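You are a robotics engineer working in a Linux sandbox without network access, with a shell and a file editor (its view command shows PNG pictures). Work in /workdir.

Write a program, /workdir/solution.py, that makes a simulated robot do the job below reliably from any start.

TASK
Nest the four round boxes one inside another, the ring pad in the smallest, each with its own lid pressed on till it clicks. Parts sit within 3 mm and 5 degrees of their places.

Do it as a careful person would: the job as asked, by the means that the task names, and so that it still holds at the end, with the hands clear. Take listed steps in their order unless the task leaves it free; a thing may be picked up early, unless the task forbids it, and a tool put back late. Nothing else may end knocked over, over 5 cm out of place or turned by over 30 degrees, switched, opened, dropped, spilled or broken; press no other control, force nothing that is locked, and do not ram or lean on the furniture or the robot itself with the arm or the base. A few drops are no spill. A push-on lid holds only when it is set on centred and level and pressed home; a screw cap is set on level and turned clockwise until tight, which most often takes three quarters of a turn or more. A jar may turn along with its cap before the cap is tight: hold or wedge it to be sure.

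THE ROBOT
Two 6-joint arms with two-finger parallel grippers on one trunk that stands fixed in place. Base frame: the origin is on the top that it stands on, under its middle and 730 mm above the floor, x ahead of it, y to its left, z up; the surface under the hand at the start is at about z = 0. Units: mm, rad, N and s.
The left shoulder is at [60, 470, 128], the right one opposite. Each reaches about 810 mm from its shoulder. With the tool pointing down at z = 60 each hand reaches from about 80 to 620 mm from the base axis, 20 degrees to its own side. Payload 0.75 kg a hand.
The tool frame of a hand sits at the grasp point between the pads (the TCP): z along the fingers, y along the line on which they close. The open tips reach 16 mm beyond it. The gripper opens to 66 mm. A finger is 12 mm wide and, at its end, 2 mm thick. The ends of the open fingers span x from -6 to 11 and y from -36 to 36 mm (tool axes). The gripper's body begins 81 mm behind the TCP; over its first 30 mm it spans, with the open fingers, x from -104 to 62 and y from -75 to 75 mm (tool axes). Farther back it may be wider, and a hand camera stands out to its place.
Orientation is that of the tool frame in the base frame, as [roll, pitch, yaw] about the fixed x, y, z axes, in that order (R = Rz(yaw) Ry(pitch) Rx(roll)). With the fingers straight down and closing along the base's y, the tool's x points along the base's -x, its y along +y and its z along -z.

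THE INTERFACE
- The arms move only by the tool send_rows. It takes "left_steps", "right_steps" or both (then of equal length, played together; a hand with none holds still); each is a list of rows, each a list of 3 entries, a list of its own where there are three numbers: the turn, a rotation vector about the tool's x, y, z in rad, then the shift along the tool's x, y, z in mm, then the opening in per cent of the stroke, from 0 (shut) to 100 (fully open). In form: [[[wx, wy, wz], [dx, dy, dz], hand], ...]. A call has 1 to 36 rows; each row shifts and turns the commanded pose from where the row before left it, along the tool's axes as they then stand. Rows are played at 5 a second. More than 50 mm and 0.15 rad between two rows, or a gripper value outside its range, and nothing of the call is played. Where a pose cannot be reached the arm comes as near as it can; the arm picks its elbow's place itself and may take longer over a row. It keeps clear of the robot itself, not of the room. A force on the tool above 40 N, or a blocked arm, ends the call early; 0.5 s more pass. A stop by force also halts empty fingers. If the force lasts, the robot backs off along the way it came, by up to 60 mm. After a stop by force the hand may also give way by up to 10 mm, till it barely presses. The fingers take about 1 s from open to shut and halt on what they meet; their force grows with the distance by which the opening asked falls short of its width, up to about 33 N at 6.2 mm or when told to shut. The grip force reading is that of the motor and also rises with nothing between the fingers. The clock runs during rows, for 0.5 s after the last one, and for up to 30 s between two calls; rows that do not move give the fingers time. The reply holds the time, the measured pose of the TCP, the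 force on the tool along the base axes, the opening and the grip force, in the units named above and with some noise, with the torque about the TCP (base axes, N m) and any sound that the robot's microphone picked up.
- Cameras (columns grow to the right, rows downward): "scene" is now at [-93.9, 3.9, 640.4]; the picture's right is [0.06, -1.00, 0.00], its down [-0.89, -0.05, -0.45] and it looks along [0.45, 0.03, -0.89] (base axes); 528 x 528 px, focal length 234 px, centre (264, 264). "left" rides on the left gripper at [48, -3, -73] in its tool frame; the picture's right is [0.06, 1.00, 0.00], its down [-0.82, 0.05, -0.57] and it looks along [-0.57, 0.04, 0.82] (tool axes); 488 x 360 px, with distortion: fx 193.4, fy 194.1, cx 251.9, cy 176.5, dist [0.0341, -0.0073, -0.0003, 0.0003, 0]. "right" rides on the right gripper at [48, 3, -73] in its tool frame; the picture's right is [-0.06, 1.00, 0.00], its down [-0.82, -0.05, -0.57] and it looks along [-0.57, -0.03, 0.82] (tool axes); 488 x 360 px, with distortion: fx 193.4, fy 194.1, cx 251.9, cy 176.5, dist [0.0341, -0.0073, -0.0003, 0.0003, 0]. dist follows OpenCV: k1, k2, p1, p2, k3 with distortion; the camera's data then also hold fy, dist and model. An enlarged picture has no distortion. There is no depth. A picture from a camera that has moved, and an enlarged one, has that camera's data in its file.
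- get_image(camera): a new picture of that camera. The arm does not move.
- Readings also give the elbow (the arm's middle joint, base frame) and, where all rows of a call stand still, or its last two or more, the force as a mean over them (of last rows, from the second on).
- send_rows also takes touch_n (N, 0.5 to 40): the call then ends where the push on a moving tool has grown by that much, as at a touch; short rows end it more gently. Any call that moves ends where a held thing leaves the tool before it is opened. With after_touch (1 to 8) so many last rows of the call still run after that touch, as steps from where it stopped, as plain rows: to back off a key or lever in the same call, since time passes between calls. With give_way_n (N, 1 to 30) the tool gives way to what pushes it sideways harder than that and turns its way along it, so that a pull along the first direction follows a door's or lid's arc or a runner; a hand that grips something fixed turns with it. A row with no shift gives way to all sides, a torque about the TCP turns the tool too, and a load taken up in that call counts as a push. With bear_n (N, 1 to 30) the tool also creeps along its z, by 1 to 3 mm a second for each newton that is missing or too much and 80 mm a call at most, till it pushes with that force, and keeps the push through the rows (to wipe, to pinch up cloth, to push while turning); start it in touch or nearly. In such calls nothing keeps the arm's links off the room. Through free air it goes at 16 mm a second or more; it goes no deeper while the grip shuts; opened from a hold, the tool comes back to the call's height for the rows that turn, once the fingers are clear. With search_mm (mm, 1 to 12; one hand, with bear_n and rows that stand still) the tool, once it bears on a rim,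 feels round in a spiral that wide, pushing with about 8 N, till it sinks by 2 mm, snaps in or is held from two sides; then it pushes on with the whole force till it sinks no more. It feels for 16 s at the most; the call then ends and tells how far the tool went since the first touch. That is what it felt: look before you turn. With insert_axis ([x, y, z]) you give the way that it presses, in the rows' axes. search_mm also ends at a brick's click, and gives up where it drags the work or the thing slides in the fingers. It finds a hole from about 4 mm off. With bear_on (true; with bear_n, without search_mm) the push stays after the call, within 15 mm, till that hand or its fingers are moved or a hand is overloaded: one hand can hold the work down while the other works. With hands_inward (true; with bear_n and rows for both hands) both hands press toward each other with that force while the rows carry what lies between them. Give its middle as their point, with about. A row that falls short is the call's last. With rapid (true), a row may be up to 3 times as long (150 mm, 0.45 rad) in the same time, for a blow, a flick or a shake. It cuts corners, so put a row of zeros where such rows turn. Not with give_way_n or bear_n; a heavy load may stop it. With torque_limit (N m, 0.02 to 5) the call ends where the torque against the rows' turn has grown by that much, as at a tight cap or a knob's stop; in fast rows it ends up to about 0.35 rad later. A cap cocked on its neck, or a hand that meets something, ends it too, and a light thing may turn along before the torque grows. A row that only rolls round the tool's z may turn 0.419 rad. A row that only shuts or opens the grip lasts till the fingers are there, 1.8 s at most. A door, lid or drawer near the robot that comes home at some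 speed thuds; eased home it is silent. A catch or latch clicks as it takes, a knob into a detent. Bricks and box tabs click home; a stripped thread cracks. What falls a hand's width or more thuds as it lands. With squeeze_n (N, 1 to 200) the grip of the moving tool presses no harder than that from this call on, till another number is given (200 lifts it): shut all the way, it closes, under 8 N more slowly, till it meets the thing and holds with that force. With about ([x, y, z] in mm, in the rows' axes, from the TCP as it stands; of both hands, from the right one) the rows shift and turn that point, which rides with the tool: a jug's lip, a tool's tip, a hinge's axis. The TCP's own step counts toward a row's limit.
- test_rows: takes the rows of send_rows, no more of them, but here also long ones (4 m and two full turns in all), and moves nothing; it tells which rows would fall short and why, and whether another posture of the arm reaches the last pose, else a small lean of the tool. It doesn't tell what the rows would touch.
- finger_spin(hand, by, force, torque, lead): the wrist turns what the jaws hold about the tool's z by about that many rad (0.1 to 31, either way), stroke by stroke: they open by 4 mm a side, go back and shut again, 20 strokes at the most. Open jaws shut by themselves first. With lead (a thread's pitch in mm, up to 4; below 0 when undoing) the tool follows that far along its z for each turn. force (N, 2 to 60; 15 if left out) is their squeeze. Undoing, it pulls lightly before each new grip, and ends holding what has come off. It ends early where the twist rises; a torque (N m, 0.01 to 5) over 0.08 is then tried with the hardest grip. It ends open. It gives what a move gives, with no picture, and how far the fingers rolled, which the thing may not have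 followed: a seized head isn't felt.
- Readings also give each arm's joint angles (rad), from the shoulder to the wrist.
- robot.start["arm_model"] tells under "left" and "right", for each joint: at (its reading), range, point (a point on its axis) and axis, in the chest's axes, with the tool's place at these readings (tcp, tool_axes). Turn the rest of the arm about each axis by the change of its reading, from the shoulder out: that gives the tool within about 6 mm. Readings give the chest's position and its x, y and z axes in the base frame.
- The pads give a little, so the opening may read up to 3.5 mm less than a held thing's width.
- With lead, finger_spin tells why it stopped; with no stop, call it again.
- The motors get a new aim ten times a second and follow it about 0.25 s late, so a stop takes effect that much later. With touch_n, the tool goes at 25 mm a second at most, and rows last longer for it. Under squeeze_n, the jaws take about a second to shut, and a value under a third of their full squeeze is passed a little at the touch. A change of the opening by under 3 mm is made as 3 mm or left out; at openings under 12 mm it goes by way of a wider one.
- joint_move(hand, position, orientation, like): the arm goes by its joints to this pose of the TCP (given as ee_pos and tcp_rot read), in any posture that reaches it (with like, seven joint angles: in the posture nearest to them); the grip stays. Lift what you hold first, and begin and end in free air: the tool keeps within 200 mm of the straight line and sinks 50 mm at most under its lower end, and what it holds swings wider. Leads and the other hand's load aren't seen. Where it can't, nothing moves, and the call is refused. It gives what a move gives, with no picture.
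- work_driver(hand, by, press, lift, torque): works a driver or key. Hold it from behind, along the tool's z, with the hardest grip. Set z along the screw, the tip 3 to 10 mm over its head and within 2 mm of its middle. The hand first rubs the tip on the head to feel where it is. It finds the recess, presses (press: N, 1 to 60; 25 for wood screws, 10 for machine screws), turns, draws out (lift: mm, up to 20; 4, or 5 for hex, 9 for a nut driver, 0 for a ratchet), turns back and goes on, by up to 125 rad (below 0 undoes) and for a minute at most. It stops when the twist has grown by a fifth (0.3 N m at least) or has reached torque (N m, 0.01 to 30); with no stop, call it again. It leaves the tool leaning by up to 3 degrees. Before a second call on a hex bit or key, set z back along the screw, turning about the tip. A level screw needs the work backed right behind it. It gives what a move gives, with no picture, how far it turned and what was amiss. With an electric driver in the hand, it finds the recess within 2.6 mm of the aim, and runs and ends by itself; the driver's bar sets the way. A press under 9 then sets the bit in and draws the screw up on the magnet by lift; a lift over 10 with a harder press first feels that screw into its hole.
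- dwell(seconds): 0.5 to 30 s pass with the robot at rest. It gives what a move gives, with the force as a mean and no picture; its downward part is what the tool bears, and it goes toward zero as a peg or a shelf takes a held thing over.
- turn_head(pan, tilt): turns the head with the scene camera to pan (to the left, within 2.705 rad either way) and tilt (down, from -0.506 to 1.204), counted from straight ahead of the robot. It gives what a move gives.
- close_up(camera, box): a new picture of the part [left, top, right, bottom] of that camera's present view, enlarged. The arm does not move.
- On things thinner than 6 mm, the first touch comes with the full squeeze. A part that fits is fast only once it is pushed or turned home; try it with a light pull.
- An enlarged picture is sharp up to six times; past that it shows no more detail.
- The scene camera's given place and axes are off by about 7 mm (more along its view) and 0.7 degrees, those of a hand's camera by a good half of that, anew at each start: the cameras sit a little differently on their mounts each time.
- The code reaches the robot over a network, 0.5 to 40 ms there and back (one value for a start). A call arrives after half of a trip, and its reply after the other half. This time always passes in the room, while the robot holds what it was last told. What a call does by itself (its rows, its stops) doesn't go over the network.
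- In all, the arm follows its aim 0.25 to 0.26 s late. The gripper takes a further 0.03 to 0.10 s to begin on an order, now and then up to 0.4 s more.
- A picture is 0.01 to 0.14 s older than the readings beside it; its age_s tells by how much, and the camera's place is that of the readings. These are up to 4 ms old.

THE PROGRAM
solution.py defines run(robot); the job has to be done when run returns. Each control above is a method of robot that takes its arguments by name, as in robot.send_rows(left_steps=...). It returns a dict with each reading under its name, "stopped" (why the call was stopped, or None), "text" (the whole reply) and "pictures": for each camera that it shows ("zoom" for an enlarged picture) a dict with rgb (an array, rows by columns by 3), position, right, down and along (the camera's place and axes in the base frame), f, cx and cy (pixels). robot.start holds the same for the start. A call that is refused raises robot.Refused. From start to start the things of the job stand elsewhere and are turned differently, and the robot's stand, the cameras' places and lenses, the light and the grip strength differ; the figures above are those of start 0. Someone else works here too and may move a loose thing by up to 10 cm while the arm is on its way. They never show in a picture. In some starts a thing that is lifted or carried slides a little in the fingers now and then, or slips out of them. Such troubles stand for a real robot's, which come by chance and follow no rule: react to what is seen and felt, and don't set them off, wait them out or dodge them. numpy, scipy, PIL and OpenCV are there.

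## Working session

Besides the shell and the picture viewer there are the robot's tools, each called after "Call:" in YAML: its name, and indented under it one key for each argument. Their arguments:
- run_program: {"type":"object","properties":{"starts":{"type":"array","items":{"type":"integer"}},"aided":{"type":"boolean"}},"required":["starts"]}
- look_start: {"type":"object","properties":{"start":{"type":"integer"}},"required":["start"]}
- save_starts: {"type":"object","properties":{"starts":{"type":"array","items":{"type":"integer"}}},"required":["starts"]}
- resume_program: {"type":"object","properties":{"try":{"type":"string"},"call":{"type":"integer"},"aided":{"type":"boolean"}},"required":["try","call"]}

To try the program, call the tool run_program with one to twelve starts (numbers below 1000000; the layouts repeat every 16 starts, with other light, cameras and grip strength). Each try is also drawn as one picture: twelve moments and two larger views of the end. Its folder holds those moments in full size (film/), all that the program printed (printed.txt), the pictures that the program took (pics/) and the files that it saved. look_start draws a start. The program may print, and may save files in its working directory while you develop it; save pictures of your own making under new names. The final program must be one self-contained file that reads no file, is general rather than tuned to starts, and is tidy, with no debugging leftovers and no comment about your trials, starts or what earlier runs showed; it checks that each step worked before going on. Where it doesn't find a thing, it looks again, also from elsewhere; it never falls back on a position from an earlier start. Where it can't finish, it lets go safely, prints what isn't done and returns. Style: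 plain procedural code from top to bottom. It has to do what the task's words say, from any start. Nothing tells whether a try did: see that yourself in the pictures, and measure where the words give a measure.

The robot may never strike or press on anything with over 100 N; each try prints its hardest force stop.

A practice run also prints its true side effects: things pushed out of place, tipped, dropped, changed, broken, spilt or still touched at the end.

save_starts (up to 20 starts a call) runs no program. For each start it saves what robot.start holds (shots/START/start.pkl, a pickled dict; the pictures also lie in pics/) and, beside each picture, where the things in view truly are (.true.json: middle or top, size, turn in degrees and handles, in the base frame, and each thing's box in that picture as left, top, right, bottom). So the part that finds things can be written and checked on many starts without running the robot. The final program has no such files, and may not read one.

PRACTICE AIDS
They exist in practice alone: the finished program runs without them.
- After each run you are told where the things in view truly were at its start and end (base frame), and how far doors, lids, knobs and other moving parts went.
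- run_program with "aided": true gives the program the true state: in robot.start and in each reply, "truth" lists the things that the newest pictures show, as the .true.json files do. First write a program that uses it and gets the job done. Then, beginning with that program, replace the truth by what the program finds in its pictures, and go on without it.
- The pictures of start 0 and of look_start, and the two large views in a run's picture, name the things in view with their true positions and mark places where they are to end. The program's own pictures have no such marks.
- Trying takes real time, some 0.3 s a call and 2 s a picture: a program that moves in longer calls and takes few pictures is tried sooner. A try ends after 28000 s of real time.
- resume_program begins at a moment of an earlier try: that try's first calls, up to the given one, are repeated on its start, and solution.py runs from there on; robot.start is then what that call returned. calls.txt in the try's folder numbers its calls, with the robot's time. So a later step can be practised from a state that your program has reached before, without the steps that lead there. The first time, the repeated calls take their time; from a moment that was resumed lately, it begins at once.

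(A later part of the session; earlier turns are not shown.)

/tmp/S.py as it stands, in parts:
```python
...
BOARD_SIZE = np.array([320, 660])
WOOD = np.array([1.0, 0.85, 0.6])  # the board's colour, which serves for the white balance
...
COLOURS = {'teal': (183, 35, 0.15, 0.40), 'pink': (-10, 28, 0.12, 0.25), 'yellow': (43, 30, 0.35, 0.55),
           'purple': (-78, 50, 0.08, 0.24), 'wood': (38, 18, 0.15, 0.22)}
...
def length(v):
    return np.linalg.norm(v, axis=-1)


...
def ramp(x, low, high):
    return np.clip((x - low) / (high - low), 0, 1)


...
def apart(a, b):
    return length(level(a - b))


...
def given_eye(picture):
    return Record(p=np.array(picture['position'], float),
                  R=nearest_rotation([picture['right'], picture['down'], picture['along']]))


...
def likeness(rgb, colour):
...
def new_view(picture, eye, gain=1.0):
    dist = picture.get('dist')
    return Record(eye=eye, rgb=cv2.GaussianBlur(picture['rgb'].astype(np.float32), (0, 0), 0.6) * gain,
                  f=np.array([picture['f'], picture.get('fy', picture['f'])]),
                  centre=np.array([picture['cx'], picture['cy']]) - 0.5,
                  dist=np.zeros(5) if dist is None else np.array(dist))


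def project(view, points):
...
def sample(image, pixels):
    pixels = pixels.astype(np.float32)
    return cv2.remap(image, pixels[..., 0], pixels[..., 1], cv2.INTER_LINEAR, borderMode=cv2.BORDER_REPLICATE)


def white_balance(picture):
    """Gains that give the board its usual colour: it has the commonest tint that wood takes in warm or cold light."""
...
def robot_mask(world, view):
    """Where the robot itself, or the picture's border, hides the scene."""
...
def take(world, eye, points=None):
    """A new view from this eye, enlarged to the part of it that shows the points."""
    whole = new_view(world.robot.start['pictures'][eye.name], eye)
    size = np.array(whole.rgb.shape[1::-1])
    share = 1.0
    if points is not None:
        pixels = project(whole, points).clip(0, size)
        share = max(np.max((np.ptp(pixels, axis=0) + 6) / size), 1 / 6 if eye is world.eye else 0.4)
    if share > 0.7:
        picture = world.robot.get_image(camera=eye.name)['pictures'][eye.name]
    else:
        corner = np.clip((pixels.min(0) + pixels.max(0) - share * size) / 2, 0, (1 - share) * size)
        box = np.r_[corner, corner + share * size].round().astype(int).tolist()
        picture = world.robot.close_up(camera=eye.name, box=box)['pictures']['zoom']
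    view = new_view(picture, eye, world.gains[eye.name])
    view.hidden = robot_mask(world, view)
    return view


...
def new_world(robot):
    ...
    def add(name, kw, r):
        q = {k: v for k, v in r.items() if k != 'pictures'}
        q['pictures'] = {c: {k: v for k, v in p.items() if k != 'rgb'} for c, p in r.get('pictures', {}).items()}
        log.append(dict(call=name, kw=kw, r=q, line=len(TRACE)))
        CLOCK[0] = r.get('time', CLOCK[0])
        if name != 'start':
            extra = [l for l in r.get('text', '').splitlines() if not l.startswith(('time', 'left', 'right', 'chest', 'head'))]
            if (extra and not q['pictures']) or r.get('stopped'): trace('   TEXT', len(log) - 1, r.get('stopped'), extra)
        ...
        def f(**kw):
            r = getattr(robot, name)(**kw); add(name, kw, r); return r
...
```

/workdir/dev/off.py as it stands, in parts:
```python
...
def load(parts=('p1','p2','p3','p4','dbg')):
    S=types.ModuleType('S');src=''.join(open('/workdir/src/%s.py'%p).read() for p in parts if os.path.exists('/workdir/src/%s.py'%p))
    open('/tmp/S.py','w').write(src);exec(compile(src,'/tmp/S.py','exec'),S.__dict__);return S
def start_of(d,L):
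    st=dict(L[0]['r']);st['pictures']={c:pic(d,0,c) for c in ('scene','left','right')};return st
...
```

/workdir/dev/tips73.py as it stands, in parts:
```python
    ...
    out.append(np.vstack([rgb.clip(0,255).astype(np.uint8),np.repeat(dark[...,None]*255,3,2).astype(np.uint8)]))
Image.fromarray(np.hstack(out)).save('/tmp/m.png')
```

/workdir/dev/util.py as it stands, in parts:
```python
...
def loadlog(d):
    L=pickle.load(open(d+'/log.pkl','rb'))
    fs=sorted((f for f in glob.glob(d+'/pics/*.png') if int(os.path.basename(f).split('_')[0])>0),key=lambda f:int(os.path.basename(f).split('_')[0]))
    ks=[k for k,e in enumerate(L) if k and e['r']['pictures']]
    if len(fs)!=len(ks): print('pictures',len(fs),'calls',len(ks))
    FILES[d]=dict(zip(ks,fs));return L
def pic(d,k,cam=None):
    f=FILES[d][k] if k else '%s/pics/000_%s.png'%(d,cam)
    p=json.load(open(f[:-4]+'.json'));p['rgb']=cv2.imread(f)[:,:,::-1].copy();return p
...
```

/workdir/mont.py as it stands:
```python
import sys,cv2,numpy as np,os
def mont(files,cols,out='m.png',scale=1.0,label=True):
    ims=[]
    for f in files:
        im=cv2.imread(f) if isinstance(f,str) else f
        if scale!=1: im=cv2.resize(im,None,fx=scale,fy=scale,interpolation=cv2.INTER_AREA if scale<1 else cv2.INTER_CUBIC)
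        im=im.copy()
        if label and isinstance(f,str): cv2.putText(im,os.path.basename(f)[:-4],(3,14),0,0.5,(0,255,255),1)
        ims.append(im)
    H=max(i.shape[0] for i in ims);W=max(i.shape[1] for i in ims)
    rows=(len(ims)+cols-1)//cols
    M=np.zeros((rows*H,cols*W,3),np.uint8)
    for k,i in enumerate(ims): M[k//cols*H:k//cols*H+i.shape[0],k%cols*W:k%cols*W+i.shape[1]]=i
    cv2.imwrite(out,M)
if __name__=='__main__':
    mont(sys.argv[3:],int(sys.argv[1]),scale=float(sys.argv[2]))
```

```bash
cd /workdir/dev && cat > wb3.py <<'EOF'
"""wb3.py : clipping, and finger / mat / wood tints of all saved starts"""
from off import *
from multiprocessing import Pool
S=load()
def one(s):
    st=pickle.load(open('/workdir/shots/%d/start.pkl'%s,'rb'));out=[]
    tr={t['name']:t for t in json.load(open('/workdir/shots/%d/pics/000_scene.true.json'%s))} if 0 else None
    for c,p in st['pictures'].items():
        g=S.white_balance(p);v=S.new_view(p,S.given_eye(p));raw=cv2.GaussianBlur(v.rgb,(0,0),1)
        px=S.project(v,np.mgrid[150:430:6.0,-300:300:6.0,9:10].reshape(3,-1).T)
        px=px[np.all((px>2)&(px<np.array(raw.shape[1::-1])-2),axis=1)]
        rgb=S.sample(raw,px[None])[0]; top=rgb[rgb[:,0]>0.8*np.percentile(rgb[:,0],80)]
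        clip=np.mean(top>248,0)
        fing=np.median(np.r_[raw[250:330,:110].reshape(-1,3),raw[250:330,-100:].reshape(-1,3)],0) if c!='scene' else np.median(raw[430:520,235:290].reshape(-1,3),0)
        out.append((s,c,g,clip,np.median(top,0),fing))
    return out
if __name__=='__main__':
    ss=sorted(int(x) for x in os.listdir('/workdir/shots') if x.isdigit())
    R=sum(Pool(8).map(one,ss),[]);pickle.dump(R,open('wb3.pkl','wb'));print(len(ss))
    for c in('scene','left','right'):
        r=[x for x in R if x[1]==c];cl=np.array([x[3] for x in r])
        print(c,'share of starts with red clipped >10/50/90%',[(cl[:,0]>t).mean().round(3) for t in(.1,.5,.9)],'green',[(cl[:,1]>t).mean().round(3) for t in(.1,.5,.9)])
        for x in sorted(r,key=lambda x:-x[4].sum())[:6]: print('  ',x[0],x[2].round(2),x[3].round(2),x[4].round(),x[5].round())
        ok=[x for x in r if x[3][0]<.05];f=np.array([np.log(x[5]*x[2]/(x[5]*x[2])[1]) for x in ok]);g=np.array([np.log(x[2]/x[2][1]) for x in ok])
        print('  balanced finger tint',f.mean(0).round(3),f.std(0).round(3),np.abs(f-f.mean(0)).max(0).round(3),' gains',g.mean(0).round(3),g.std(0).round(3),g.min(0).round(2),g.max(0).round(2))
EOF
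python3 wb3.py
```

```text
416
scene share of starts with red clipped >10/50/90% [np.float64(0.01), np.float64(0.0), np.float64(0.0)] green [np.float64(0.0), np.float64(0.0), np.float64(0.0)]
   61041 [1.02 1.02 0.95] [0.33 0.   0.  ] [239. 199. 158.] [109. 112. 130.]
   61176 [0.99 1.01 1.  ] [0.28 0.   0.  ] [233. 194. 141.] [112. 111. 118.]
   60058 [1.1  1.01 0.89] [0.07 0.   0.  ] [210. 190. 161.] [ 92. 104. 116.]
   60042 [1.02 1.01 0.97] [0.1 0.  0. ] [221. 187. 144.] [ 98. 102. 115.]
   50003 [1.01 1.02 0.96] [0.04 0.   0.  ] [221. 185. 141.] [ 98. 100. 113.]
   61111 [1.05 1.03 0.93] [0. 0. 0.] [213. 185. 145.] [ 95. 100. 120.]
  balanced finger tint [-0.05  0.    0.03] [0.02 0.   0.06] [0.11 0.   0.19]  gains [ 0.01  0.   -0.05] [0.04 0.   0.04] [-0.24  0.   -0.16] [0.15 0.   0.11]
left share of starts with red clipped >10/50/90% [np.float64(0.022), np.float64(0.005), np.float64(0.0)] green [np.float64(0.002), np.float64(0.0), np.float64(0.0)]
   73004 [1.18 1.03 0.79] [0.7  0.48 0.09] [254. 245. 197.] [66. 60. 58.]
   61035 [1.01 1.02 0.97] [0.52 0.   0.  ] [249. 211. 158.] [48. 44. 43.]
   61041 [1.03 1.02 0.95] [0.35 0.01 0.  ] [241. 206. 156.] [41. 37. 37.]
   61030 [1.04 1.03 0.93] [0.12 0.   0.  ] [226. 196. 154.] [47. 44. 45.]
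   61011 [1.04 1.02 0.94] [0.19 0.   0.  ] [222. 192. 150.] [31. 30. 30.]
   61003 [1.04 1.02 0.94] [0.03 0.   0.  ] [221. 192. 146.] [41. 40. 40.]
  balanced finger tint [ 0.06  0.   -0.06] [0.04 0.   0.02] [0.22 0.   0.06]  gains [ 0.01  0.   -0.04] [0.03 0.   0.04] [-0.08  0.   -0.17] [0.18 0.   0.05]
right share of starts with red clipped >10/50/90% [np.float64(0.034), np.float64(0.0), np.float64(0.0)] green [np.float64(0.0), np.float64(0.0), np.float64(0.0)]
   60027 [1.06 1.01 0.93] [0.36 0.06 0.02] [240. 219. 173.] [51. 52. 53.]
   61019 [1.03 1.02 0.94] [0.4  0.04 0.02] [240. 208. 172.] [49. 48. 49.]
   61171 [1.   1.02 0.97] [0.48 0.   0.  ] [247. 201. 154.] [38. 35. 33.]
   60061 [1.04 1.02 0.94] [0.06 0.   0.  ] [221. 201. 162.] [37. 36. 34.]
   60047 [1.04 1.01 0.95] [0.09 0.   0.  ] [223. 199. 159.] [38. 36. 35.]
   60102 [1.03 1.02 0.95] [0.21 0.   0.  ] [232. 190. 152.] [46. 45. 46.]
  balanced finger tint [ 0.06  0.   -0.07] [0.04 0.   0.03] [0.3  0.   0.34]  gains [ 0.01  0.   -0.05] [0.04 0.   0.05] [-0.25  0.   -0.43] [0.15 0.   0.09]
```

```bash
cd /workdir/dev && cat > wb4.py <<'EOF'
"""wb4.py : white balance variants on really and synthetically overexposed pictures"""
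from off import *
from multiprocessing import Pool
S=load();WOOD=S.WOOD
def pixels(p):
    v=S.new_view(p,S.given_eye(p))
    px=S.project(v,np.mgrid[150:430:6.0,-300:300:6.0,9:10].reshape(3,-1).T)
    px=px[np.all((px>0)&(px<v.rgb.shape[1::-1]),axis=1)]
    return S.sample(cv2.GaussianBlur(v.rgb,(0,0),1),px[None])[0]+1
def bal(rgb,clip=999,low=.5,warm=None,power=0):
    keep=(rgb[:,1]>low*np.percentile(rgb[:,1],80))&(rgb.max(1)<clip)
    tints=np.log(rgb/WOOD/(rgb[:,1:2]/WOOD[1]))[keep]
    alike=S.length(tints[::8,None]-tints)<0.1
    votes=alike@(rgb[keep,0]/200)**power*S.ramp(np.abs(tints[::8]@[0.55,0,0.83]),0.4,0.1)
    if warm: votes=votes*S.ramp(S.length(tints[::8]),*warm)
    g=np.exp(-np.median(tints[alike[votes.argmax()]],axis=0));return g/g.mean()
V={'old':{},'clip':dict(clip=250),'clip p2':dict(clip=250,power=2),'clip p3':dict(clip=250,power=3),'clip p4':dict(clip=250,power=4),'clip warm':dict(clip=250,warm=(.55,.1)),'clip p2 warm':dict(clip=250,power=2,warm=(.6,.1))}
def one(s):
    st=pickle.load(open('/workdir/shots/%d/start.pkl'%s,'rb'));out=[]
    for c,p in st['pictures'].items():
        rgb=pixels(p);ref=bal(rgb,250,power=2);top=np.median(rgb[rgb[:,0]>0.8*np.percentile(rgb[:,0],80),0])
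        for level in (0,260,290,320):
            q=dict(p,rgb=(p['rgb']*(level/top if level else 1)).clip(0,255));x=pixels(q)
            out.append((s,c,level,ref,[np.log(bal(x,**kw)/ref) for kw in V.values()]))
    return out
if __name__=='__main__':
    ss=sorted(int(x) for x in os.listdir('/workdir/shots') if x.isdigit())
    R=sum(Pool(8).map(one,ss),[])
    for level in (0,260,290,320):
        e=np.array([np.ptp(x[4],axis=1) for x in R if x[2]==level])
        print(level,'; '.join('%s: med %.3f, >.12: %d, >.25: %d'%(k,np.median(e[:,i]),(e[:,i]>.12).sum(),(e[:,i]>.25).sum()) for i,k in enumerate(V)))
    print([(x[0],x[1],np.ptp(x[4],axis=1).round(2)) for x in R if x[2]==0 and np.ptp(x[4],axis=1).max()>.08])
    print([(x[0],x[1],x[3].round(2)) for x in R if x[2]==0 and np.ptp(np.log(x[3]))>.24])
EOF
OMP_NUM_THREADS=1 python3 wb4.py
```

```text
0 old: med 0.000, >.12: 0, >.25: 0; clip: med 0.000, >.12: 0, >.25: 0; clip p2: med 0.000, >.12: 0, >.25: 0; clip p3: med 0.000, >.12: 0, >.25: 0; clip p4: med 0.000, >.12: 0, >.25: 0; clip warm: med 0.000, >.12: 0, >.25: 0; clip p2 warm: med 0.000, >.12: 0, >.25: 0
260 old: med 0.009, >.12: 0, >.25: 0; clip: med 0.011, >.12: 234, >.25: 234; clip p2: med 0.011, >.12: 51, >.25: 51; clip p3: med 0.011, >.12: 26, >.25: 26; clip p4: med 0.011, >.12: 12, >.25: 12; clip warm: med 0.011, >.12: 30, >.25: 30; clip p2 warm: med 0.011, >.12: 5, >.25: 5
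290 old: med 0.078, >.12: 128, >.25: 77; clip: med 0.030, >.12: 617, >.25: 617; clip p2: med 0.018, >.12: 480, >.25: 479; clip p3: med 0.017, >.12: 400, >.25: 399; clip p4: med 0.016, >.12: 333, >.25: 332; clip warm: med 0.015, >.12: 266, >.25: 265; clip p2 warm: med 0.014, >.12: 167, >.25: 167
320 old: med 0.285, >.12: 1089, >.25: 702; clip: med 0.348, >.12: 914, >.25: 914; clip p2: med 0.341, >.12: 753, >.25: 752; clip p3: med 0.337, >.12: 716, >.25: 715; clip p4: med 0.330, >.12: 673, >.25: 672; clip warm: med 0.026, >.12: 541, >.25: 540; clip p2 warm: med 0.021, >.12: 475, >.25: 474
[]
[(60035, 'left', array([0.78, 1.02, 1.21])), (60050, 'right', array([0.86, 1.02, 1.12])), (60051, 'left', array([1.18, 0.99, 0.83])), (60158, 'right', array([1.15, 0.99, 0.85])), (61034, 'right', array([1.13, 1.  , 0.87])), (61048, 'left', array([1.16, 0.99, 0.85])), (61078, 'right', array([1.13, 1.01, 0.86])), (61095, 'right', array([0.96, 1.24, 0.8 ])), (61138, 'scene', array([0.81, 1.03, 1.16])), (61159, 'scene', array([1.14, 1.  , 0.86])), (73004, 'left', array([1.15, 1.05, 0.79]))]
```

```bash
cd /workdir/dev && cat > wb5.py <<'EOF'
from off import *
S=load();ims=[]
for a in sys.argv[1:]:
    s,c=a.split(':');p=pickle.load(open('/workdir/shots/%s/start.pkl'%s,'rb'))['pictures'][c];g=S.white_balance(p)
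    rgb=p['rgb'] if c!='scene' else p['rgb'][130:400,80:446]
    im=np.vstack([cv2.resize(x.clip(0,255).astype(np.uint8),(320,236)) for x in (rgb,rgb*g)])[:,:,::-1].copy()
    cv2.putText(im,a+str(g.round(2)),(2,230),0,.45,(0,255,255),1);ims.append(im)
cv2.imwrite('/tmp/m.png',np.hstack(ims))
EOF
python3 wb5.py 61095:right 61095:scene 61138:scene 61159:scene 61048:left
```

```text
(no output)
```

View /tmp/m.png

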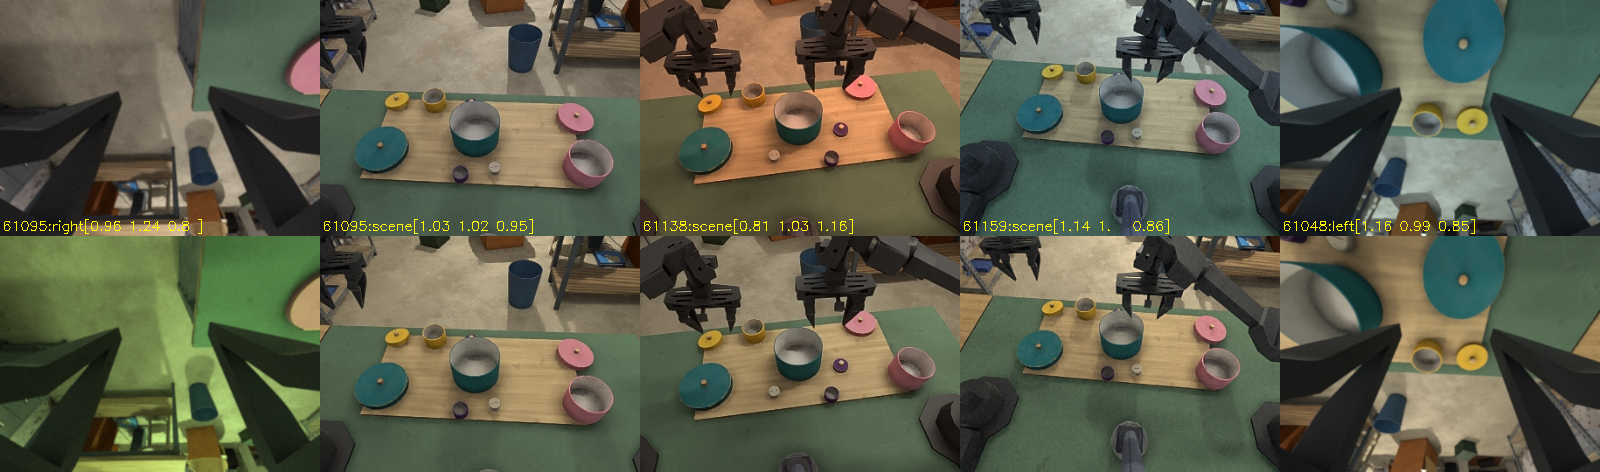

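```bash
cd /workdir/dev && cat > wb6.py <<'EOF'
"""wb6.py : finger colour in the fingertip pictures against the board-based gains"""
from off import *
from multiprocessing import Pool
S=load()
def P(d,n):
    j=json.load(open(d+'/pics/'+n+'.json')); j['rgb']=cv2.imread(d+'/pics/'+n+'.png')[:,:,::-1]; return j
def one(d):
    out=[]
    try:
        fs=sorted(glob.glob(d+'/pics/0[01]*_zoom.json'))[:2]
        for f in fs:
            p=P(d,os.path.basename(f)[:-5])
            if p['position'][2]>500 or abs(abs(p['position'][1])-450)>60 or abs(p['f']-472)>15: continue
            c='left' if p['position'][1]>0 else 'right'
            g=S.white_balance(P(d,'000_'+c));r=p['rgb'].astype(float)
            out.append((int(d.split('start')[1]),c,g,r[-50:,:60].reshape(-1,3).mean(0),r[-50:,-60:].reshape(-1,3).mean(0),r[-90:,:50].reshape(-1,3).mean(0),r[-90:,-50:].reshape(-1,3).mean(0)))
    except Exception as e: pass
    return out
if __name__=='__main__':
    R=sum(Pool(8).map(one,sorted(glob.glob('/workdir/runs/*'))),[]);R=list({(x[0],x[1]):x for x in R}.values());print(len(R))
    for name,F in (('left corner',lambda x:x[3]),('right corner',lambda x:x[4]),('both',lambda x:x[3]+x[4]),('both tall',lambda x:x[5]+x[6])):
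        for c in('left','right'):
            r=[x for x in R if x[1]==c and x[0]!=73004];t=np.array([np.log(F(x)*x[2]/(F(x)*x[2])[1])[[0,2]] for x in r]);e=t-np.median(t,0)
            print(name,c,len(r),'tint',np.median(t,0).round(3),'std',t.std(0).round(3),'worst',[(r[i][0],e[i].round(2).tolist()) for i in np.argsort(-np.abs(e).max(1))[:3]])
    print([(x[0],x[1],x[2].round(2).tolist(),(x[3]+x[4]).round().tolist()) for x in R if np.ptp(np.log(x[2]))>.22])
EOF
OMP_NUM_THREADS=1 python3 wb6.py
```

```text
385
left corner left 202 tint [ 0.03 -0.1 ] std [0.03 0.04] worst [(121, [0.08, -0.19]), (23, [0.05, -0.19]), (18, [-0.18, -0.13])]
left corner right 182 tint [ 0.05 -0.1 ] std [0.03 0.04] worst [(27, [-0.17, -0.13]), (24, [-0.16, -0.14]), (40006, [0.13, -0.1])]
right corner left 202 tint [ 0.05 -0.11] std [0.03 0.04] worst [(25, [0.09, -0.2]), (23, [-0.19, -0.1]), (29, [0.08, -0.16])]
right corner right 182 tint [ 0.02 -0.07] std [0.04 0.04] worst [(29, [0.25, 0.03]), (25, [-0.22, -0.2]), (31, [-0.08, -0.18])]
both left 202 tint [ 0.05 -0.11] std [0.02 0.04] worst [(25, [0.07, -0.18]), (23, [-0.08, -0.14]), (18, [-0.14, -0.08])]
both right 182 tint [ 0.03 -0.09] std [0.03 0.04] worst [(25, [-0.19, -0.14]), (29, [0.18, -0.0]), (40006, [0.15, -0.12])]
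both tall left 202 tint [ 0.05 -0.12] std [0.02 0.03] worst [(24, [-0.11, -0.1]), (25, [0.04, -0.11]), (30, [0.07, -0.11])]
both tall right 182 tint [ 0.03 -0.1 ] std [0.03 0.03] worst [(29, [0.22, 0.04]), (25, [-0.17, -0.12]), (40006, [0.15, -0.13])]
[(40006, 'right', [0.6800000071525574, 1.0099999904632568, 1.2999999523162842], [73.0, 41.0, 26.0]), (60035, 'left', [0.7799999713897705, 1.0199999809265137, 1.2000000476837158], [71.0, 47.0, 33.0]), (60050, 'right', [0.8600000143051147, 1.0199999809265137, 1.1200000047683716], [63.0, 50.0, 40.0]), (60051, 'left', [1.1799999475479126, 0.9900000095367432, 0.8299999833106995], [41.0, 50.0, 55.0]), (60158, 'right', [1.149999976158142, 0.9900000095367432, 0.8500000238418579], [57.0, 67.0, 72.0]), (73004, 'left', [1.1799999475479126, 1.0299999713897705, 0.7900000214576721], [119.0, 111.0, 104.0])]
```

```bash
cd /workdir/dev && python3 - <<'EOF'
import os
os.environ['OMP_NUM_THREADS']='1'
from wb6 import *
R=sum(Pool(8).map(one,[d for d in sorted(glob.glob('/workdir/runs/*')) if int(d.split('/')[-1][:3])>=17]),[]);R=list({(x[0],x[1]):x for x in R}.values());print(len(R))
r=[x for x in R if not(x[0]==73004 and x[1]=='left')]
for name,F in (('both',lambda x:x[3]+x[4]),('both tall',lambda x:x[5]+x[6])):
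    f=np.array([np.log(F(x)/F(x)[1])[[0,2]] for x in r]);g=np.array([np.log(x[2]/x[2][1])[[0,2]] for x in r])
    for k in (1,.85,.75,.65,0):
        t=g+k*f;e=t-np.median(t,0)
        print(name,k,'ref',np.median(t,0).round(3),'std',e.std(0).round(3),'worst',[(r[i][0],r[i][1][0],e[i].round(2).tolist()) for i in np.argsort(-np.abs(e).max(1))[:5]])
print('raw finger',np.median(f,0),'brightness',np.percentile([(x[5]+x[6])[1]/2 for x in r],[0,5,50,95,100]))
EOF
```

```text
351
both 1 ref [ 0.04 -0.09] std [0.02 0.03] worst [(40006, 'r', [0.14, -0.11]), (121, 'l', [0.07, -0.13]), (60035, 'l', [0.11, -0.11]), (31015, 'l', [0.04, -0.08]), (130, 'r', [-0.07, 0.01])]
both 0.85 ref [ 0.04 -0.09] std [0.01 0.02] worst [(121, 'l', [0.05, -0.11]), (40006, 'r', [0.06, -0.05]), (31015, 'l', [0.02, -0.06]), (60035, 'l', [0.05, -0.06]), (166, 'r', [-0.02, 0.06])]
both 0.75 ref [ 0.03 -0.08] std [0.01 0.02] worst [(121, 'l', [0.04, -0.1]), (166, 'r', [-0.02, 0.05]), (104, 'r', [-0.01, -0.05]), (40009, 'r', [-0.02, 0.05]), (31015, 'l', [0.02, -0.05])]
both 0.65 ref [ 0.03 -0.08] std [0.01 0.02] worst [(121, 'l', [0.03, -0.08]), (31014, 'r', [-0.02, 0.05]), (60050, 'r', [-0.05, 0.02]), (40006, 'r', [-0.05, 0.03]), (166, 'r', [-0.02, 0.05])]
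both 0 ref [ 0.01 -0.04] std [0.04 0.04] worst [(40006, 'r', [-0.4, 0.3]), (60035, 'l', [-0.27, 0.21]), (60050, 'r', [-0.18, 0.13]), (60051, 'l', [0.17, -0.13]), (60158, 'r', [0.14, -0.11])]
both tall 1 ref [ 0.04 -0.11] std [0.02 0.02] worst [(40006, 'r', [0.14, -0.12]), (60035, 'l', [0.1, -0.1]), (166, 'r', [-0.03, 0.08]), (138, 'r', [-0.03, 0.06]), (110, 'l', [0.06, -0.05])]
both tall 0.85 ref [ 0.04 -0.1 ] std [0.01 0.02] worst [(166, 'r', [-0.03, 0.07]), (40006, 'r', [0.06, -0.06]), (60035, 'l', [0.05, -0.06]), (40009, 'r', [-0.01, 0.05]), (40007, 'l', [0.02, -0.05])]
both tall 0.75 ref [ 0.03 -0.09] std [0.01 0.02] worst [(166, 'r', [-0.03, 0.06]), (40009, 'r', [-0.01, 0.05]), (59, 'l', [0.02, -0.04]), (40007, 'l', [0.01, -0.04]), (31014, 'r', [-0.02, 0.04])]
both tall 0.65 ref [ 0.03 -0.09] std [0.01 0.02] worst [(166, 'r', [-0.02, 0.06]), (40006, 'r', [-0.05, 0.03]), (31014, 'r', [-0.02, 0.04]), (171, 'l', [0.02, -0.04]), (40009, 'r', [-0.01, 0.04])]
both tall 0 ref [ 0.01 -0.04] std [0.04 0.04] worst [(40006, 'r', [-0.4, 0.3]), (60035, 'l', [-0.27, 0.21]), (60050, 'r', [-0.18, 0.13]), (60051, 'l', [0.17, -0.13]), (60158, 'r', [0.14, -0.11])]
raw finger [ 0.03 -0.06] brightness [14.82 20.62 28.7  38.48 50.66]
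```

```bash
cd /workdir/dev && cat > board1.py <<'EOF'
from off import *
S=load();d='/workdir/runs/050_start70005';L=loadlog(d)
st=start_of(d,L);g=S.white_balance(st['pictures']['scene']);print(g)
ks=[k for k,l in enumerate(L) if l['call']=='close_up'][2:4]
views=[S.new_view(pic(d,k,'zoom'),S.given_eye(st['pictures']['scene']),g) for k in ks]
grid=np.mgrid[0:660:2.0,-500:500:2.0,9:10][...,0].transpose(1,2,0)
out=[]
for v in views:
    v.hidden=np.zeros(v.rgb.shape[:2],np.float32);v.hidden[[0,-1]]=v.hidden[:,[0,-1]]=1
wood=np.max([S.sample(S.likeness(v.rgb,'wood')*(1-v.hidden),S.project(v,grid)) for v in views],0)
rgb=np.max([S.sample(v.rgb*(1-v.hidden[...,None]),S.project(v,grid)) for v in views],0)
less,even,more=[cv2.boxFilter(wood,-1,(S.BOARD_SIZE[::-1]//2+b).tolist(),normalize=False,borderType=cv2.BORDER_CONSTANT) for b in(-12,0,12)]
sc=2*even-less-more;print(sc.max(),grid.reshape(-1,3)[sc.argmax()],sc[140:160,240:265].max())
im=np.hstack([rgb[:,:,::-1].clip(0,255),np.repeat(wood[...,None]*255,3,2),np.repeat((sc/sc.max()).clip(0)[...,None]*255,3,2)]).astype(np.uint8)
cv2.imwrite('/tmp/m.png',im[::-1])
EOF
python3 board1.py
```

```text
[1.04 1.02 0.94]
2086.662 [ 640. -170.    9.] 2017.5898
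```

View /tmp/m.png

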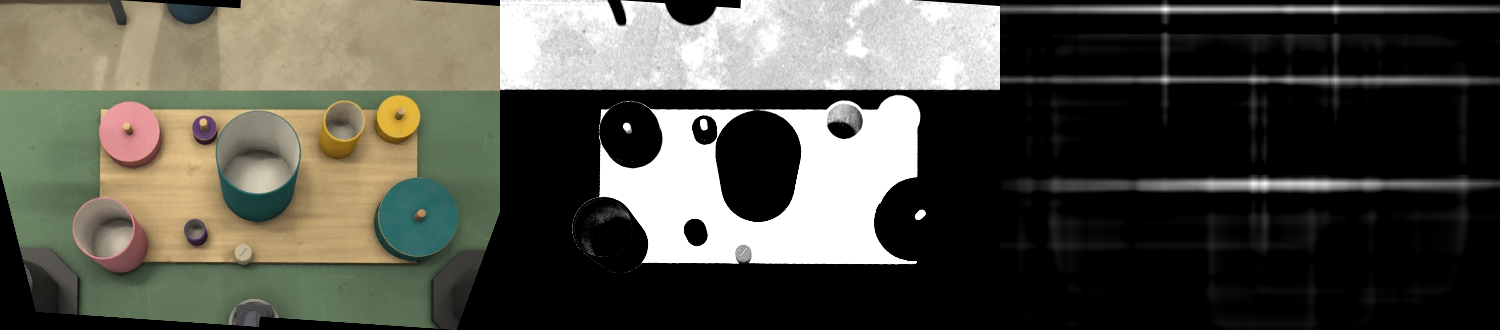

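```bash
cd /workdir/dev && python3 - <<'EOF'
import json,collections,os
D=collections.defaultdict(set)
for s in sorted(int(x) for x in os.listdir('/workdir/shots') if x.isdigit()):
    j=json.load(open('/workdir/shots/%d/pics/000_scene.true.json'%s))
    j=j if isinstance(j,list) else j.get('things',j)
    for t in j:
        if 'board' in t['name']: D[s%16].add((tuple(t.get('centre',t.get('middle',()))),tuple(t['size'])))
for k in sorted(D): print(k,D[k])
EOF
grep -n "BOARD_SIZE\|world.board\|overhang(" ../src/p?.py | cut -c1-170
```

```text
0 {((245.0, 5.0, 5.0), (660.0, 320.0, 9.0))}
1 {((295.0, 5.0, 5.0), (660.0, 320.0, 9.0))}
2 {((345.0, -45.0, 5.0), (660.0, 320.0, 9.0))}
3 {((295.0, 5.0, 5.0), (660.0, 320.0, 9.0))}
4 {((295.0, 5.0, 5.0), (660.0, 320.0, 9.0))}
5 {((295.0, 5.0, 5.0), (660.0, 320.0, 9.0))}
6 {((295.0, 5.0, 5.0), (660.0, 320.0, 9.0))}
7 {((345.0, 55.0, 5.0), (660.0, 320.0, 9.0))}
8 {((345.0, -45.0, 5.0), (660.0, 320.0, 9.0))}
9 {((345.0, 5.0, 5.0), (660.0, 320.0, 9.0))}
10 {((295.0, 5.0, 5.0), (660.0, 320.0, 9.0))}
11 {((345.0, -45.0, 5.0), (660.0, 320.0, 9.0))}
12 {((295.0, 5.0, 5.0), (660.0, 320.0, 9.0))}
13 {((345.0, -45.0, 5.0), (660.0, 320.0, 9.0))}
14 {((295.0, 5.0, 5.0), (660.0, 320.0, 9.0))}
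15 {((345.0, -45.0, 5.0), (660.0, 320.0, 9.0))}
../src/p1.py:18:BOARD_SIZE = np.array([320, 660])
../src/p1.py:264:def overhang(world, p):
../src/p1.py:266:    off = (p - world.board)[:2]
../src/p1.py:267:    beyond = np.abs(off) - BOARD_SIZE / 2
../src/p1.py:274:    ground = BOARD if overhang(world, part.p)[0] < part.r / 2 else 0.0
../src/p1.py:529:    less, even, more = [cv2.boxFilter(wood, -1, (BOARD_SIZE[::-1] // 2 + band).tolist(), normalize=False,
../src/p1.py:623:    beyond, outwards = overhang(world, place)
../src/p1.py:652:            beyond, (least, most) = overhang(world, part.p)[0], way.overhangs
../src/p1.py:697:            world.board = find_board(world.views)
../src/p1.py:704:    world.board = find_board(world.views)
../src/p1.py:705:    trace('   board', world.board)
../src/p4.py:28:    if part.r < SMALL and overhang(world, part.p)[0] > -8 and container_of(world, part) is None:
../src/p4.py:362:    return box.r < SMALL and (tilt_of(box) > 0.1 or overhang(world, box.p)[0] > -5)
```

```bash
cd /workdir/dev && cat > board2.py <<'EOF'
import os
os.environ['OMP_NUM_THREADS']='1'
from off import *
from multiprocessing import Pool
S=load();cv2.setNumThreads(1)
B={0:(245,5),2:(345,-45),7:(345,55),8:(345,-45),9:(345,5),11:(345,-45),13:(345,-45),15:(345,-45)}
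grid=np.mgrid[0:660:2.0,-500:500:2.0,9:10][...,0].transpose(1,2,0)
def score(wood,k=1,b=12):
    less,even,more=[cv2.boxFilter(wood,-1,(np.round(S.BOARD_SIZE[::-1]*k/2).astype(int)+x).tolist(),normalize=False,borderType=cv2.BORDER_CONSTANT) for x in(-b,0,b)]
    return 2*even-less-more
def one(s):
    st=pickle.load(open('/workdir/shots/%d/start.pkl'%s,'rb'));w=S.new_world(types.SimpleNamespace(start=st))
    v=S.new_view(st['pictures']['scene'],w.eye,S.white_balance(st['pictures']['scene']));v.hidden=S.robot_mask(w,v)
    true=np.array([*B.get(s%16,(295,5)),9]);far=S.apart(grid,true)>45;out={}
    inner=(np.abs(grid[...,0]-310)<140)&(np.abs(grid[...,1])<150)
    for name,sat,lim,b in (('old',(.15,.22),False,12),('limit',(.15,.22),True,12),('limit sat',(.2,.28),True,12),('limit b20',(.15,.22),True,20)):
        S.COLOURS['wood']=(38,18,*sat)
        wood=S.sample(S.likeness(v.rgb,'wood')*(1-v.hidden),S.project(v,grid)).astype(np.float32)
        sc=score(wood,1,b)*(inner if lim else 1)
        out[name]=(*(grid.reshape(-1,3)[sc.argmax()]-true)[:2],sc[far].max()/sc[~far].max())
        if name=='limit':
            ks=np.arange(.94,1.061,.005);out['k']=ks[np.argmax([(score(wood,k,8)*~far).max() for k in ks])]
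    return s,out
if __name__=='__main__':
    R=Pool(8).map(one,sorted(int(x) for x in os.listdir('/workdir/shots') if x.isdigit()))
    for n in R[0][1]:
        a=np.array([r[1][n] for r in R])
        if n=='k': print('scale',np.percentile(a,[0,1,5,25,50,75,95,99,100]).round(3),[(R[i][0],a[i].round(3)) for i in np.argsort(-abs(a-1))[:8]]);continue
        print(n,'wrong',(a[:,2]>1).sum(),'rival/true pct 50 90 99 100',np.percentile(a[:,2],[50,90,99,100]).round(2),'err std',a[a[:,2]<1,:2].std(0).round(1),[(R[i][0],a[i].round(2).tolist()) for i in np.argsort(-a[:,2])[:3]])
EOF
python3 board2.py
```

```text
old wrong 3 rival/true pct 50 90 99 100 [0.82 0.94 0.98 1.04] err std [7.3 8.2] [(61111, [155.0, -75.0, 1.04]), (61062, [13.0, 93.0, 1.02]), (61095, [155.0, 3.0, 1.01])]
limit wrong 1 rival/true pct 50 90 99 100 [0.82 0.94 0.97 1.02] err std [7.3 8.2] [(61062, [13.0, 93.0, 1.02]), (60135, [-3.0, 11.0, 0.98]), (5, [5.0, -1.0, 0.98])]
scale [0.96 0.98 0.98 0.99 1.   1.01 1.03 1.04 1.05] [(61062, np.float64(1.055)), (61095, np.float64(1.05)), (60137, np.float64(1.05)), (61173, np.float64(1.05)), (60102, np.float64(1.04)), (60029, np.float64(1.04)), (61009, np.float64(1.035)), (61162, np.float64(1.035))]
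limit sat wrong 1 rival/true pct 50 90 99 100 [0.83 0.93 0.98 1.03] err std [7.3 8.2] [(61062, [13.0, 93.0, 1.03]), (60135, [-3.0, 11.0, 0.99]), (50007, [-17.0, 9.0, 0.98])]
limit b20 wrong 16 rival/true pct 50 90 99 100 [0.85 0.94 1.01 1.07] err std [7.4 8.3] [(61062, [15.0, 93.0, 1.07]), (60135, [-3.0, 67.0, 1.02]), (61111, [11.0, 55.0, 1.02])]
```

```bash
cd /workdir/dev && python3 - <<'EOF'
s=open('board2.py').read()
s=s.replace("def score(wood,k=1,b=12):","def score(wood,k=1,b=12,lam=0):").replace("return 2*even-less-more","return (2+lam)*even-less-more")
s=s.replace("for name,sat,lim,b in (('old',(.15,.22),False,12),('limit',(.15,.22),True,12),('limit sat',(.2,.28),True,12),('limit b20',(.15,.22),True,20)):",
 "for name,sat,lim,b,lam in [('%s lam%.2f sat%.2f'%(lim,lam,sat[0]),sat,lim,12,lam) for lim in (0,1) for sat in ((.15,.22),(.2,.28)) for lam in (.03,.1,.3)]:")
s=s.replace("sc=score(wood,1,b)*","sc=score(wood,1,b,lam)*")
s=s.replace("sc[far].max()/sc[~far].max())","1+(sc[far].max()-sc[~far].max())/2000)")
s=s.replace("[:3]])","[:2]])")
open('board3.py','w').write(s)
EOF
python3 board3.py
```

```text
0 lam0.03 sat0.15 wrong 0 rival/true pct 50 90 99 100 [0.73 0.91 0.96 1.  ] err std [7.3 8.2] [(61062, [13.0, 13.0, 1.0]), (61111, [11.0, 17.0, 0.99])]
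0 lam0.10 sat0.15 wrong 0 rival/true pct 50 90 99 100 [0.68 0.86 0.94 0.96] err std [7.3 8.2] [(60010, [-3.0, 5.0, 0.96]), (61062, [13.0, 13.0, 0.95])]
0 lam0.30 sat0.15 wrong 2 rival/true pct 50 90 99 100 [0.57 0.83 0.96 1.07] err std [7.3 8.2] [(60055, [155.0, -9.0, 1.07]), (60010, [-3.0, 53.0, 1.0])]
0 lam0.03 sat0.20 wrong 0 rival/true pct 50 90 99 100 [0.74 0.9  0.96 1.  ] err std [7.3 8.2] [(61062, [13.0, 13.0, 1.0]), (60135, [-3.0, 11.0, 0.98])]
0 lam0.10 sat0.20 wrong 0 rival/true pct 50 90 99 100 [0.69 0.86 0.94 0.96] err std [7.3 8.2] [(61062, [13.0, 13.0, 0.96]), (60135, [-3.0, 11.0, 0.96])]
0 lam0.30 sat0.20 wrong 1 rival/true pct 50 90 99 100 [0.58 0.84 0.94 1.02] err std [7.3 8.1] [(61162, [-1.0, 51.0, 1.02]), (60010, [-3.0, 5.0, 1.0])]
1 lam0.03 sat0.15 wrong 0 rival/true pct 50 90 99 100 [0.73 0.91 0.96 1.  ] err std [7.3 8.2] [(61062, [13.0, 13.0, 1.0]), (60135, [-3.0, 11.0, 0.97])]
1 lam0.10 sat0.15 wrong 0 rival/true pct 50 90 99 100 [0.68 0.86 0.94 0.96] err std [7.3 8.2] [(60010, [-3.0, 5.0, 0.96]), (61062, [13.0, 13.0, 0.95])]
1 lam0.30 sat0.15 wrong 1 rival/true pct 50 90 99 100 [0.57 0.83 0.93 1.  ] err std [7.3 8.2] [(60010, [-3.0, 53.0, 1.0]), (61162, [-1.0, 3.0, 1.0])]
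1 lam0.03 sat0.20 wrong 0 rival/true pct 50 90 99 100 [0.74 0.9  0.96 1.  ] err std [7.3 8.2] [(61062, [13.0, 13.0, 1.0]), (60135, [-3.0, 11.0, 0.98])]
1 lam0.10 sat0.20 wrong 0 rival/true pct 50 90 99 100 [0.69 0.86 0.94 0.96] err std [7.3 8.2] [(61062, [13.0, 13.0, 0.96]), (60135, [-3.0, 11.0, 0.96])]
1 lam0.30 sat0.20 wrong 1 rival/true pct 50 90 99 100 [0.58 0.84 0.94 1.02] err std [7.3 8.1] [(61162, [-1.0, 51.0, 1.02]), (60010, [-3.0, 5.0, 1.0])]
```

```bash
cd /workdir && cat dev/ed.py | head -30; grep -n "gains\|white_balance\|WOOD" src/*.py | cut -c1-190; grep -n "def find_fingertips" -A34 src/p2.py | cut -c1-150 | head -40
```

```text
def sub(f,a,b):
    f='/workdir/src/'+f+'.py';s=open(f).read(); assert s.count(a)==1,(f,s.count(a),a); open(f,'w').write(s.replace(a,b))
def between(f,a,b,new):
    f='/workdir/src/'+f+'.py';s=open(f).read();i=s.index(a);j=s.index(b,i);open(f,'w').write(s[:i]+new+s[j:])
import re
def cut(f,name):
    f='/workdir/src/'+f+'.py';s=open(f).read();i=s.index('\ndef '+name+'(')+1
    m=re.search(r'\n\n\n(?=\S)',s[i:]); j=i+m.end() if m else len(s)
    open(f,'w').write(s[:i]+s[j:]); return s[i:j].rstrip('\n')+'\n\n\n'
def before(f,name,text):
    sub(f,'\ndef '+name+'(','\n'+text+'def '+name+'(')
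src/p1.py:19:WOOD = np.array([1.0, 0.85, 0.6])  # the board's colour, which serves for the white balance
src/p1.py:332:def white_balance(picture):
src/p1.py:338:    tints = np.log(rgb / WOOD / (rgb[:, 1:2] / WOOD[1]))[rgb[:, 1] > 0.5 * np.percentile(rgb[:, 1], 80)]
src/p1.py:382:    view = new_view(picture, eye, world.gains[eye.name])
src/p2.py:211:        view = new_view(picture, hand.mount, world.gains[hand.name])
src/p4.py:343:    world.gains = {name: white_balance(picture) for name, picture in robot.start['pictures'].items()}
src/p4.py:394:    """A lid that slipped out near the boxes may lie askew on or against them. If so, stand it on a free spot."""
205:def find_fingertips(world, hand):
206-    """Place the hand's camera by where it sees the corners of the fingertips."""
207-    for opening, inwards in ((42, 0), (27, 0.25), (52, 0.5), (34, -0.3)):
208-        take_command(world, hand, rest_place(hand) - [0, inwards * hand.shoulder[1], 0])
209-        set_opening(world, hand, opening)
210-        picture = world.robot.close_up(camera=hand.name, box=[150, 70, 350, 218])['pictures']['zoom']
211-        view = new_view(picture, hand.mount, world.gains[hand.name])
212-        rgb = cv2.GaussianBlur(view.rgb, (0, 0), 1.0)
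213-        bright = rgb.max(2)
214-        between = (np.median(bright[:120]) + np.median(bright[-50:, :60])) / 2
215-        dark = ((bright < between) & (np.ptp(rgb, axis=2) < 0.25 * bright + 5)).astype(np.float32)
216-        rays, misfit = [], 0
217-        for side in (-1, 1):
218-            corner = project(view, np.array([5, side * hand.gap / 2, 0]))
219-            wedge = np.zeros((41, 41), np.uint8)
220-            fill_hull(wedge, project(view, finger_points(hand.gap, side, 0.2, 28)) - corner + 20)
221-            match = cv2.matchTemplate(dark, wedge.astype(np.float32) / 255, cv2.TM_SQDIFF) / wedge.size
222-            left, top = np.maximum(corner - 85, 0).astype(int)
223-            least, _, at, _ = cv2.minMaxLoc(match[top:top + 130, left:left + 130])
224-            ray = hand.mount.R @ np.r_[(np.add(at, [left + 20, top + 20]) - view.centre) / view.f, 1]
225-            rays.append(ray / ray[2])
226-            misfit = max(misfit, least)
227-        skew, span, _ = rays[1] - rays[0]
228-        place = [5, 0, 0] - np.mean(rays, axis=0) * (hand.gap + 0.35) / span
229-        trace('tips', hand.name, misfit, skew / span, place - hand.mount.p)
230-        if misfit < 0.08 and abs(skew / span) < 0.03 and length(place - hand.mount.p) < 18:
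231-            hand.mount.p, hand.parked = place, inwards <= 0
232-            refresh(world)
233-            return
234-    raise RuntimeError(f'the {hand.name} camera does not show the fingertips')
```

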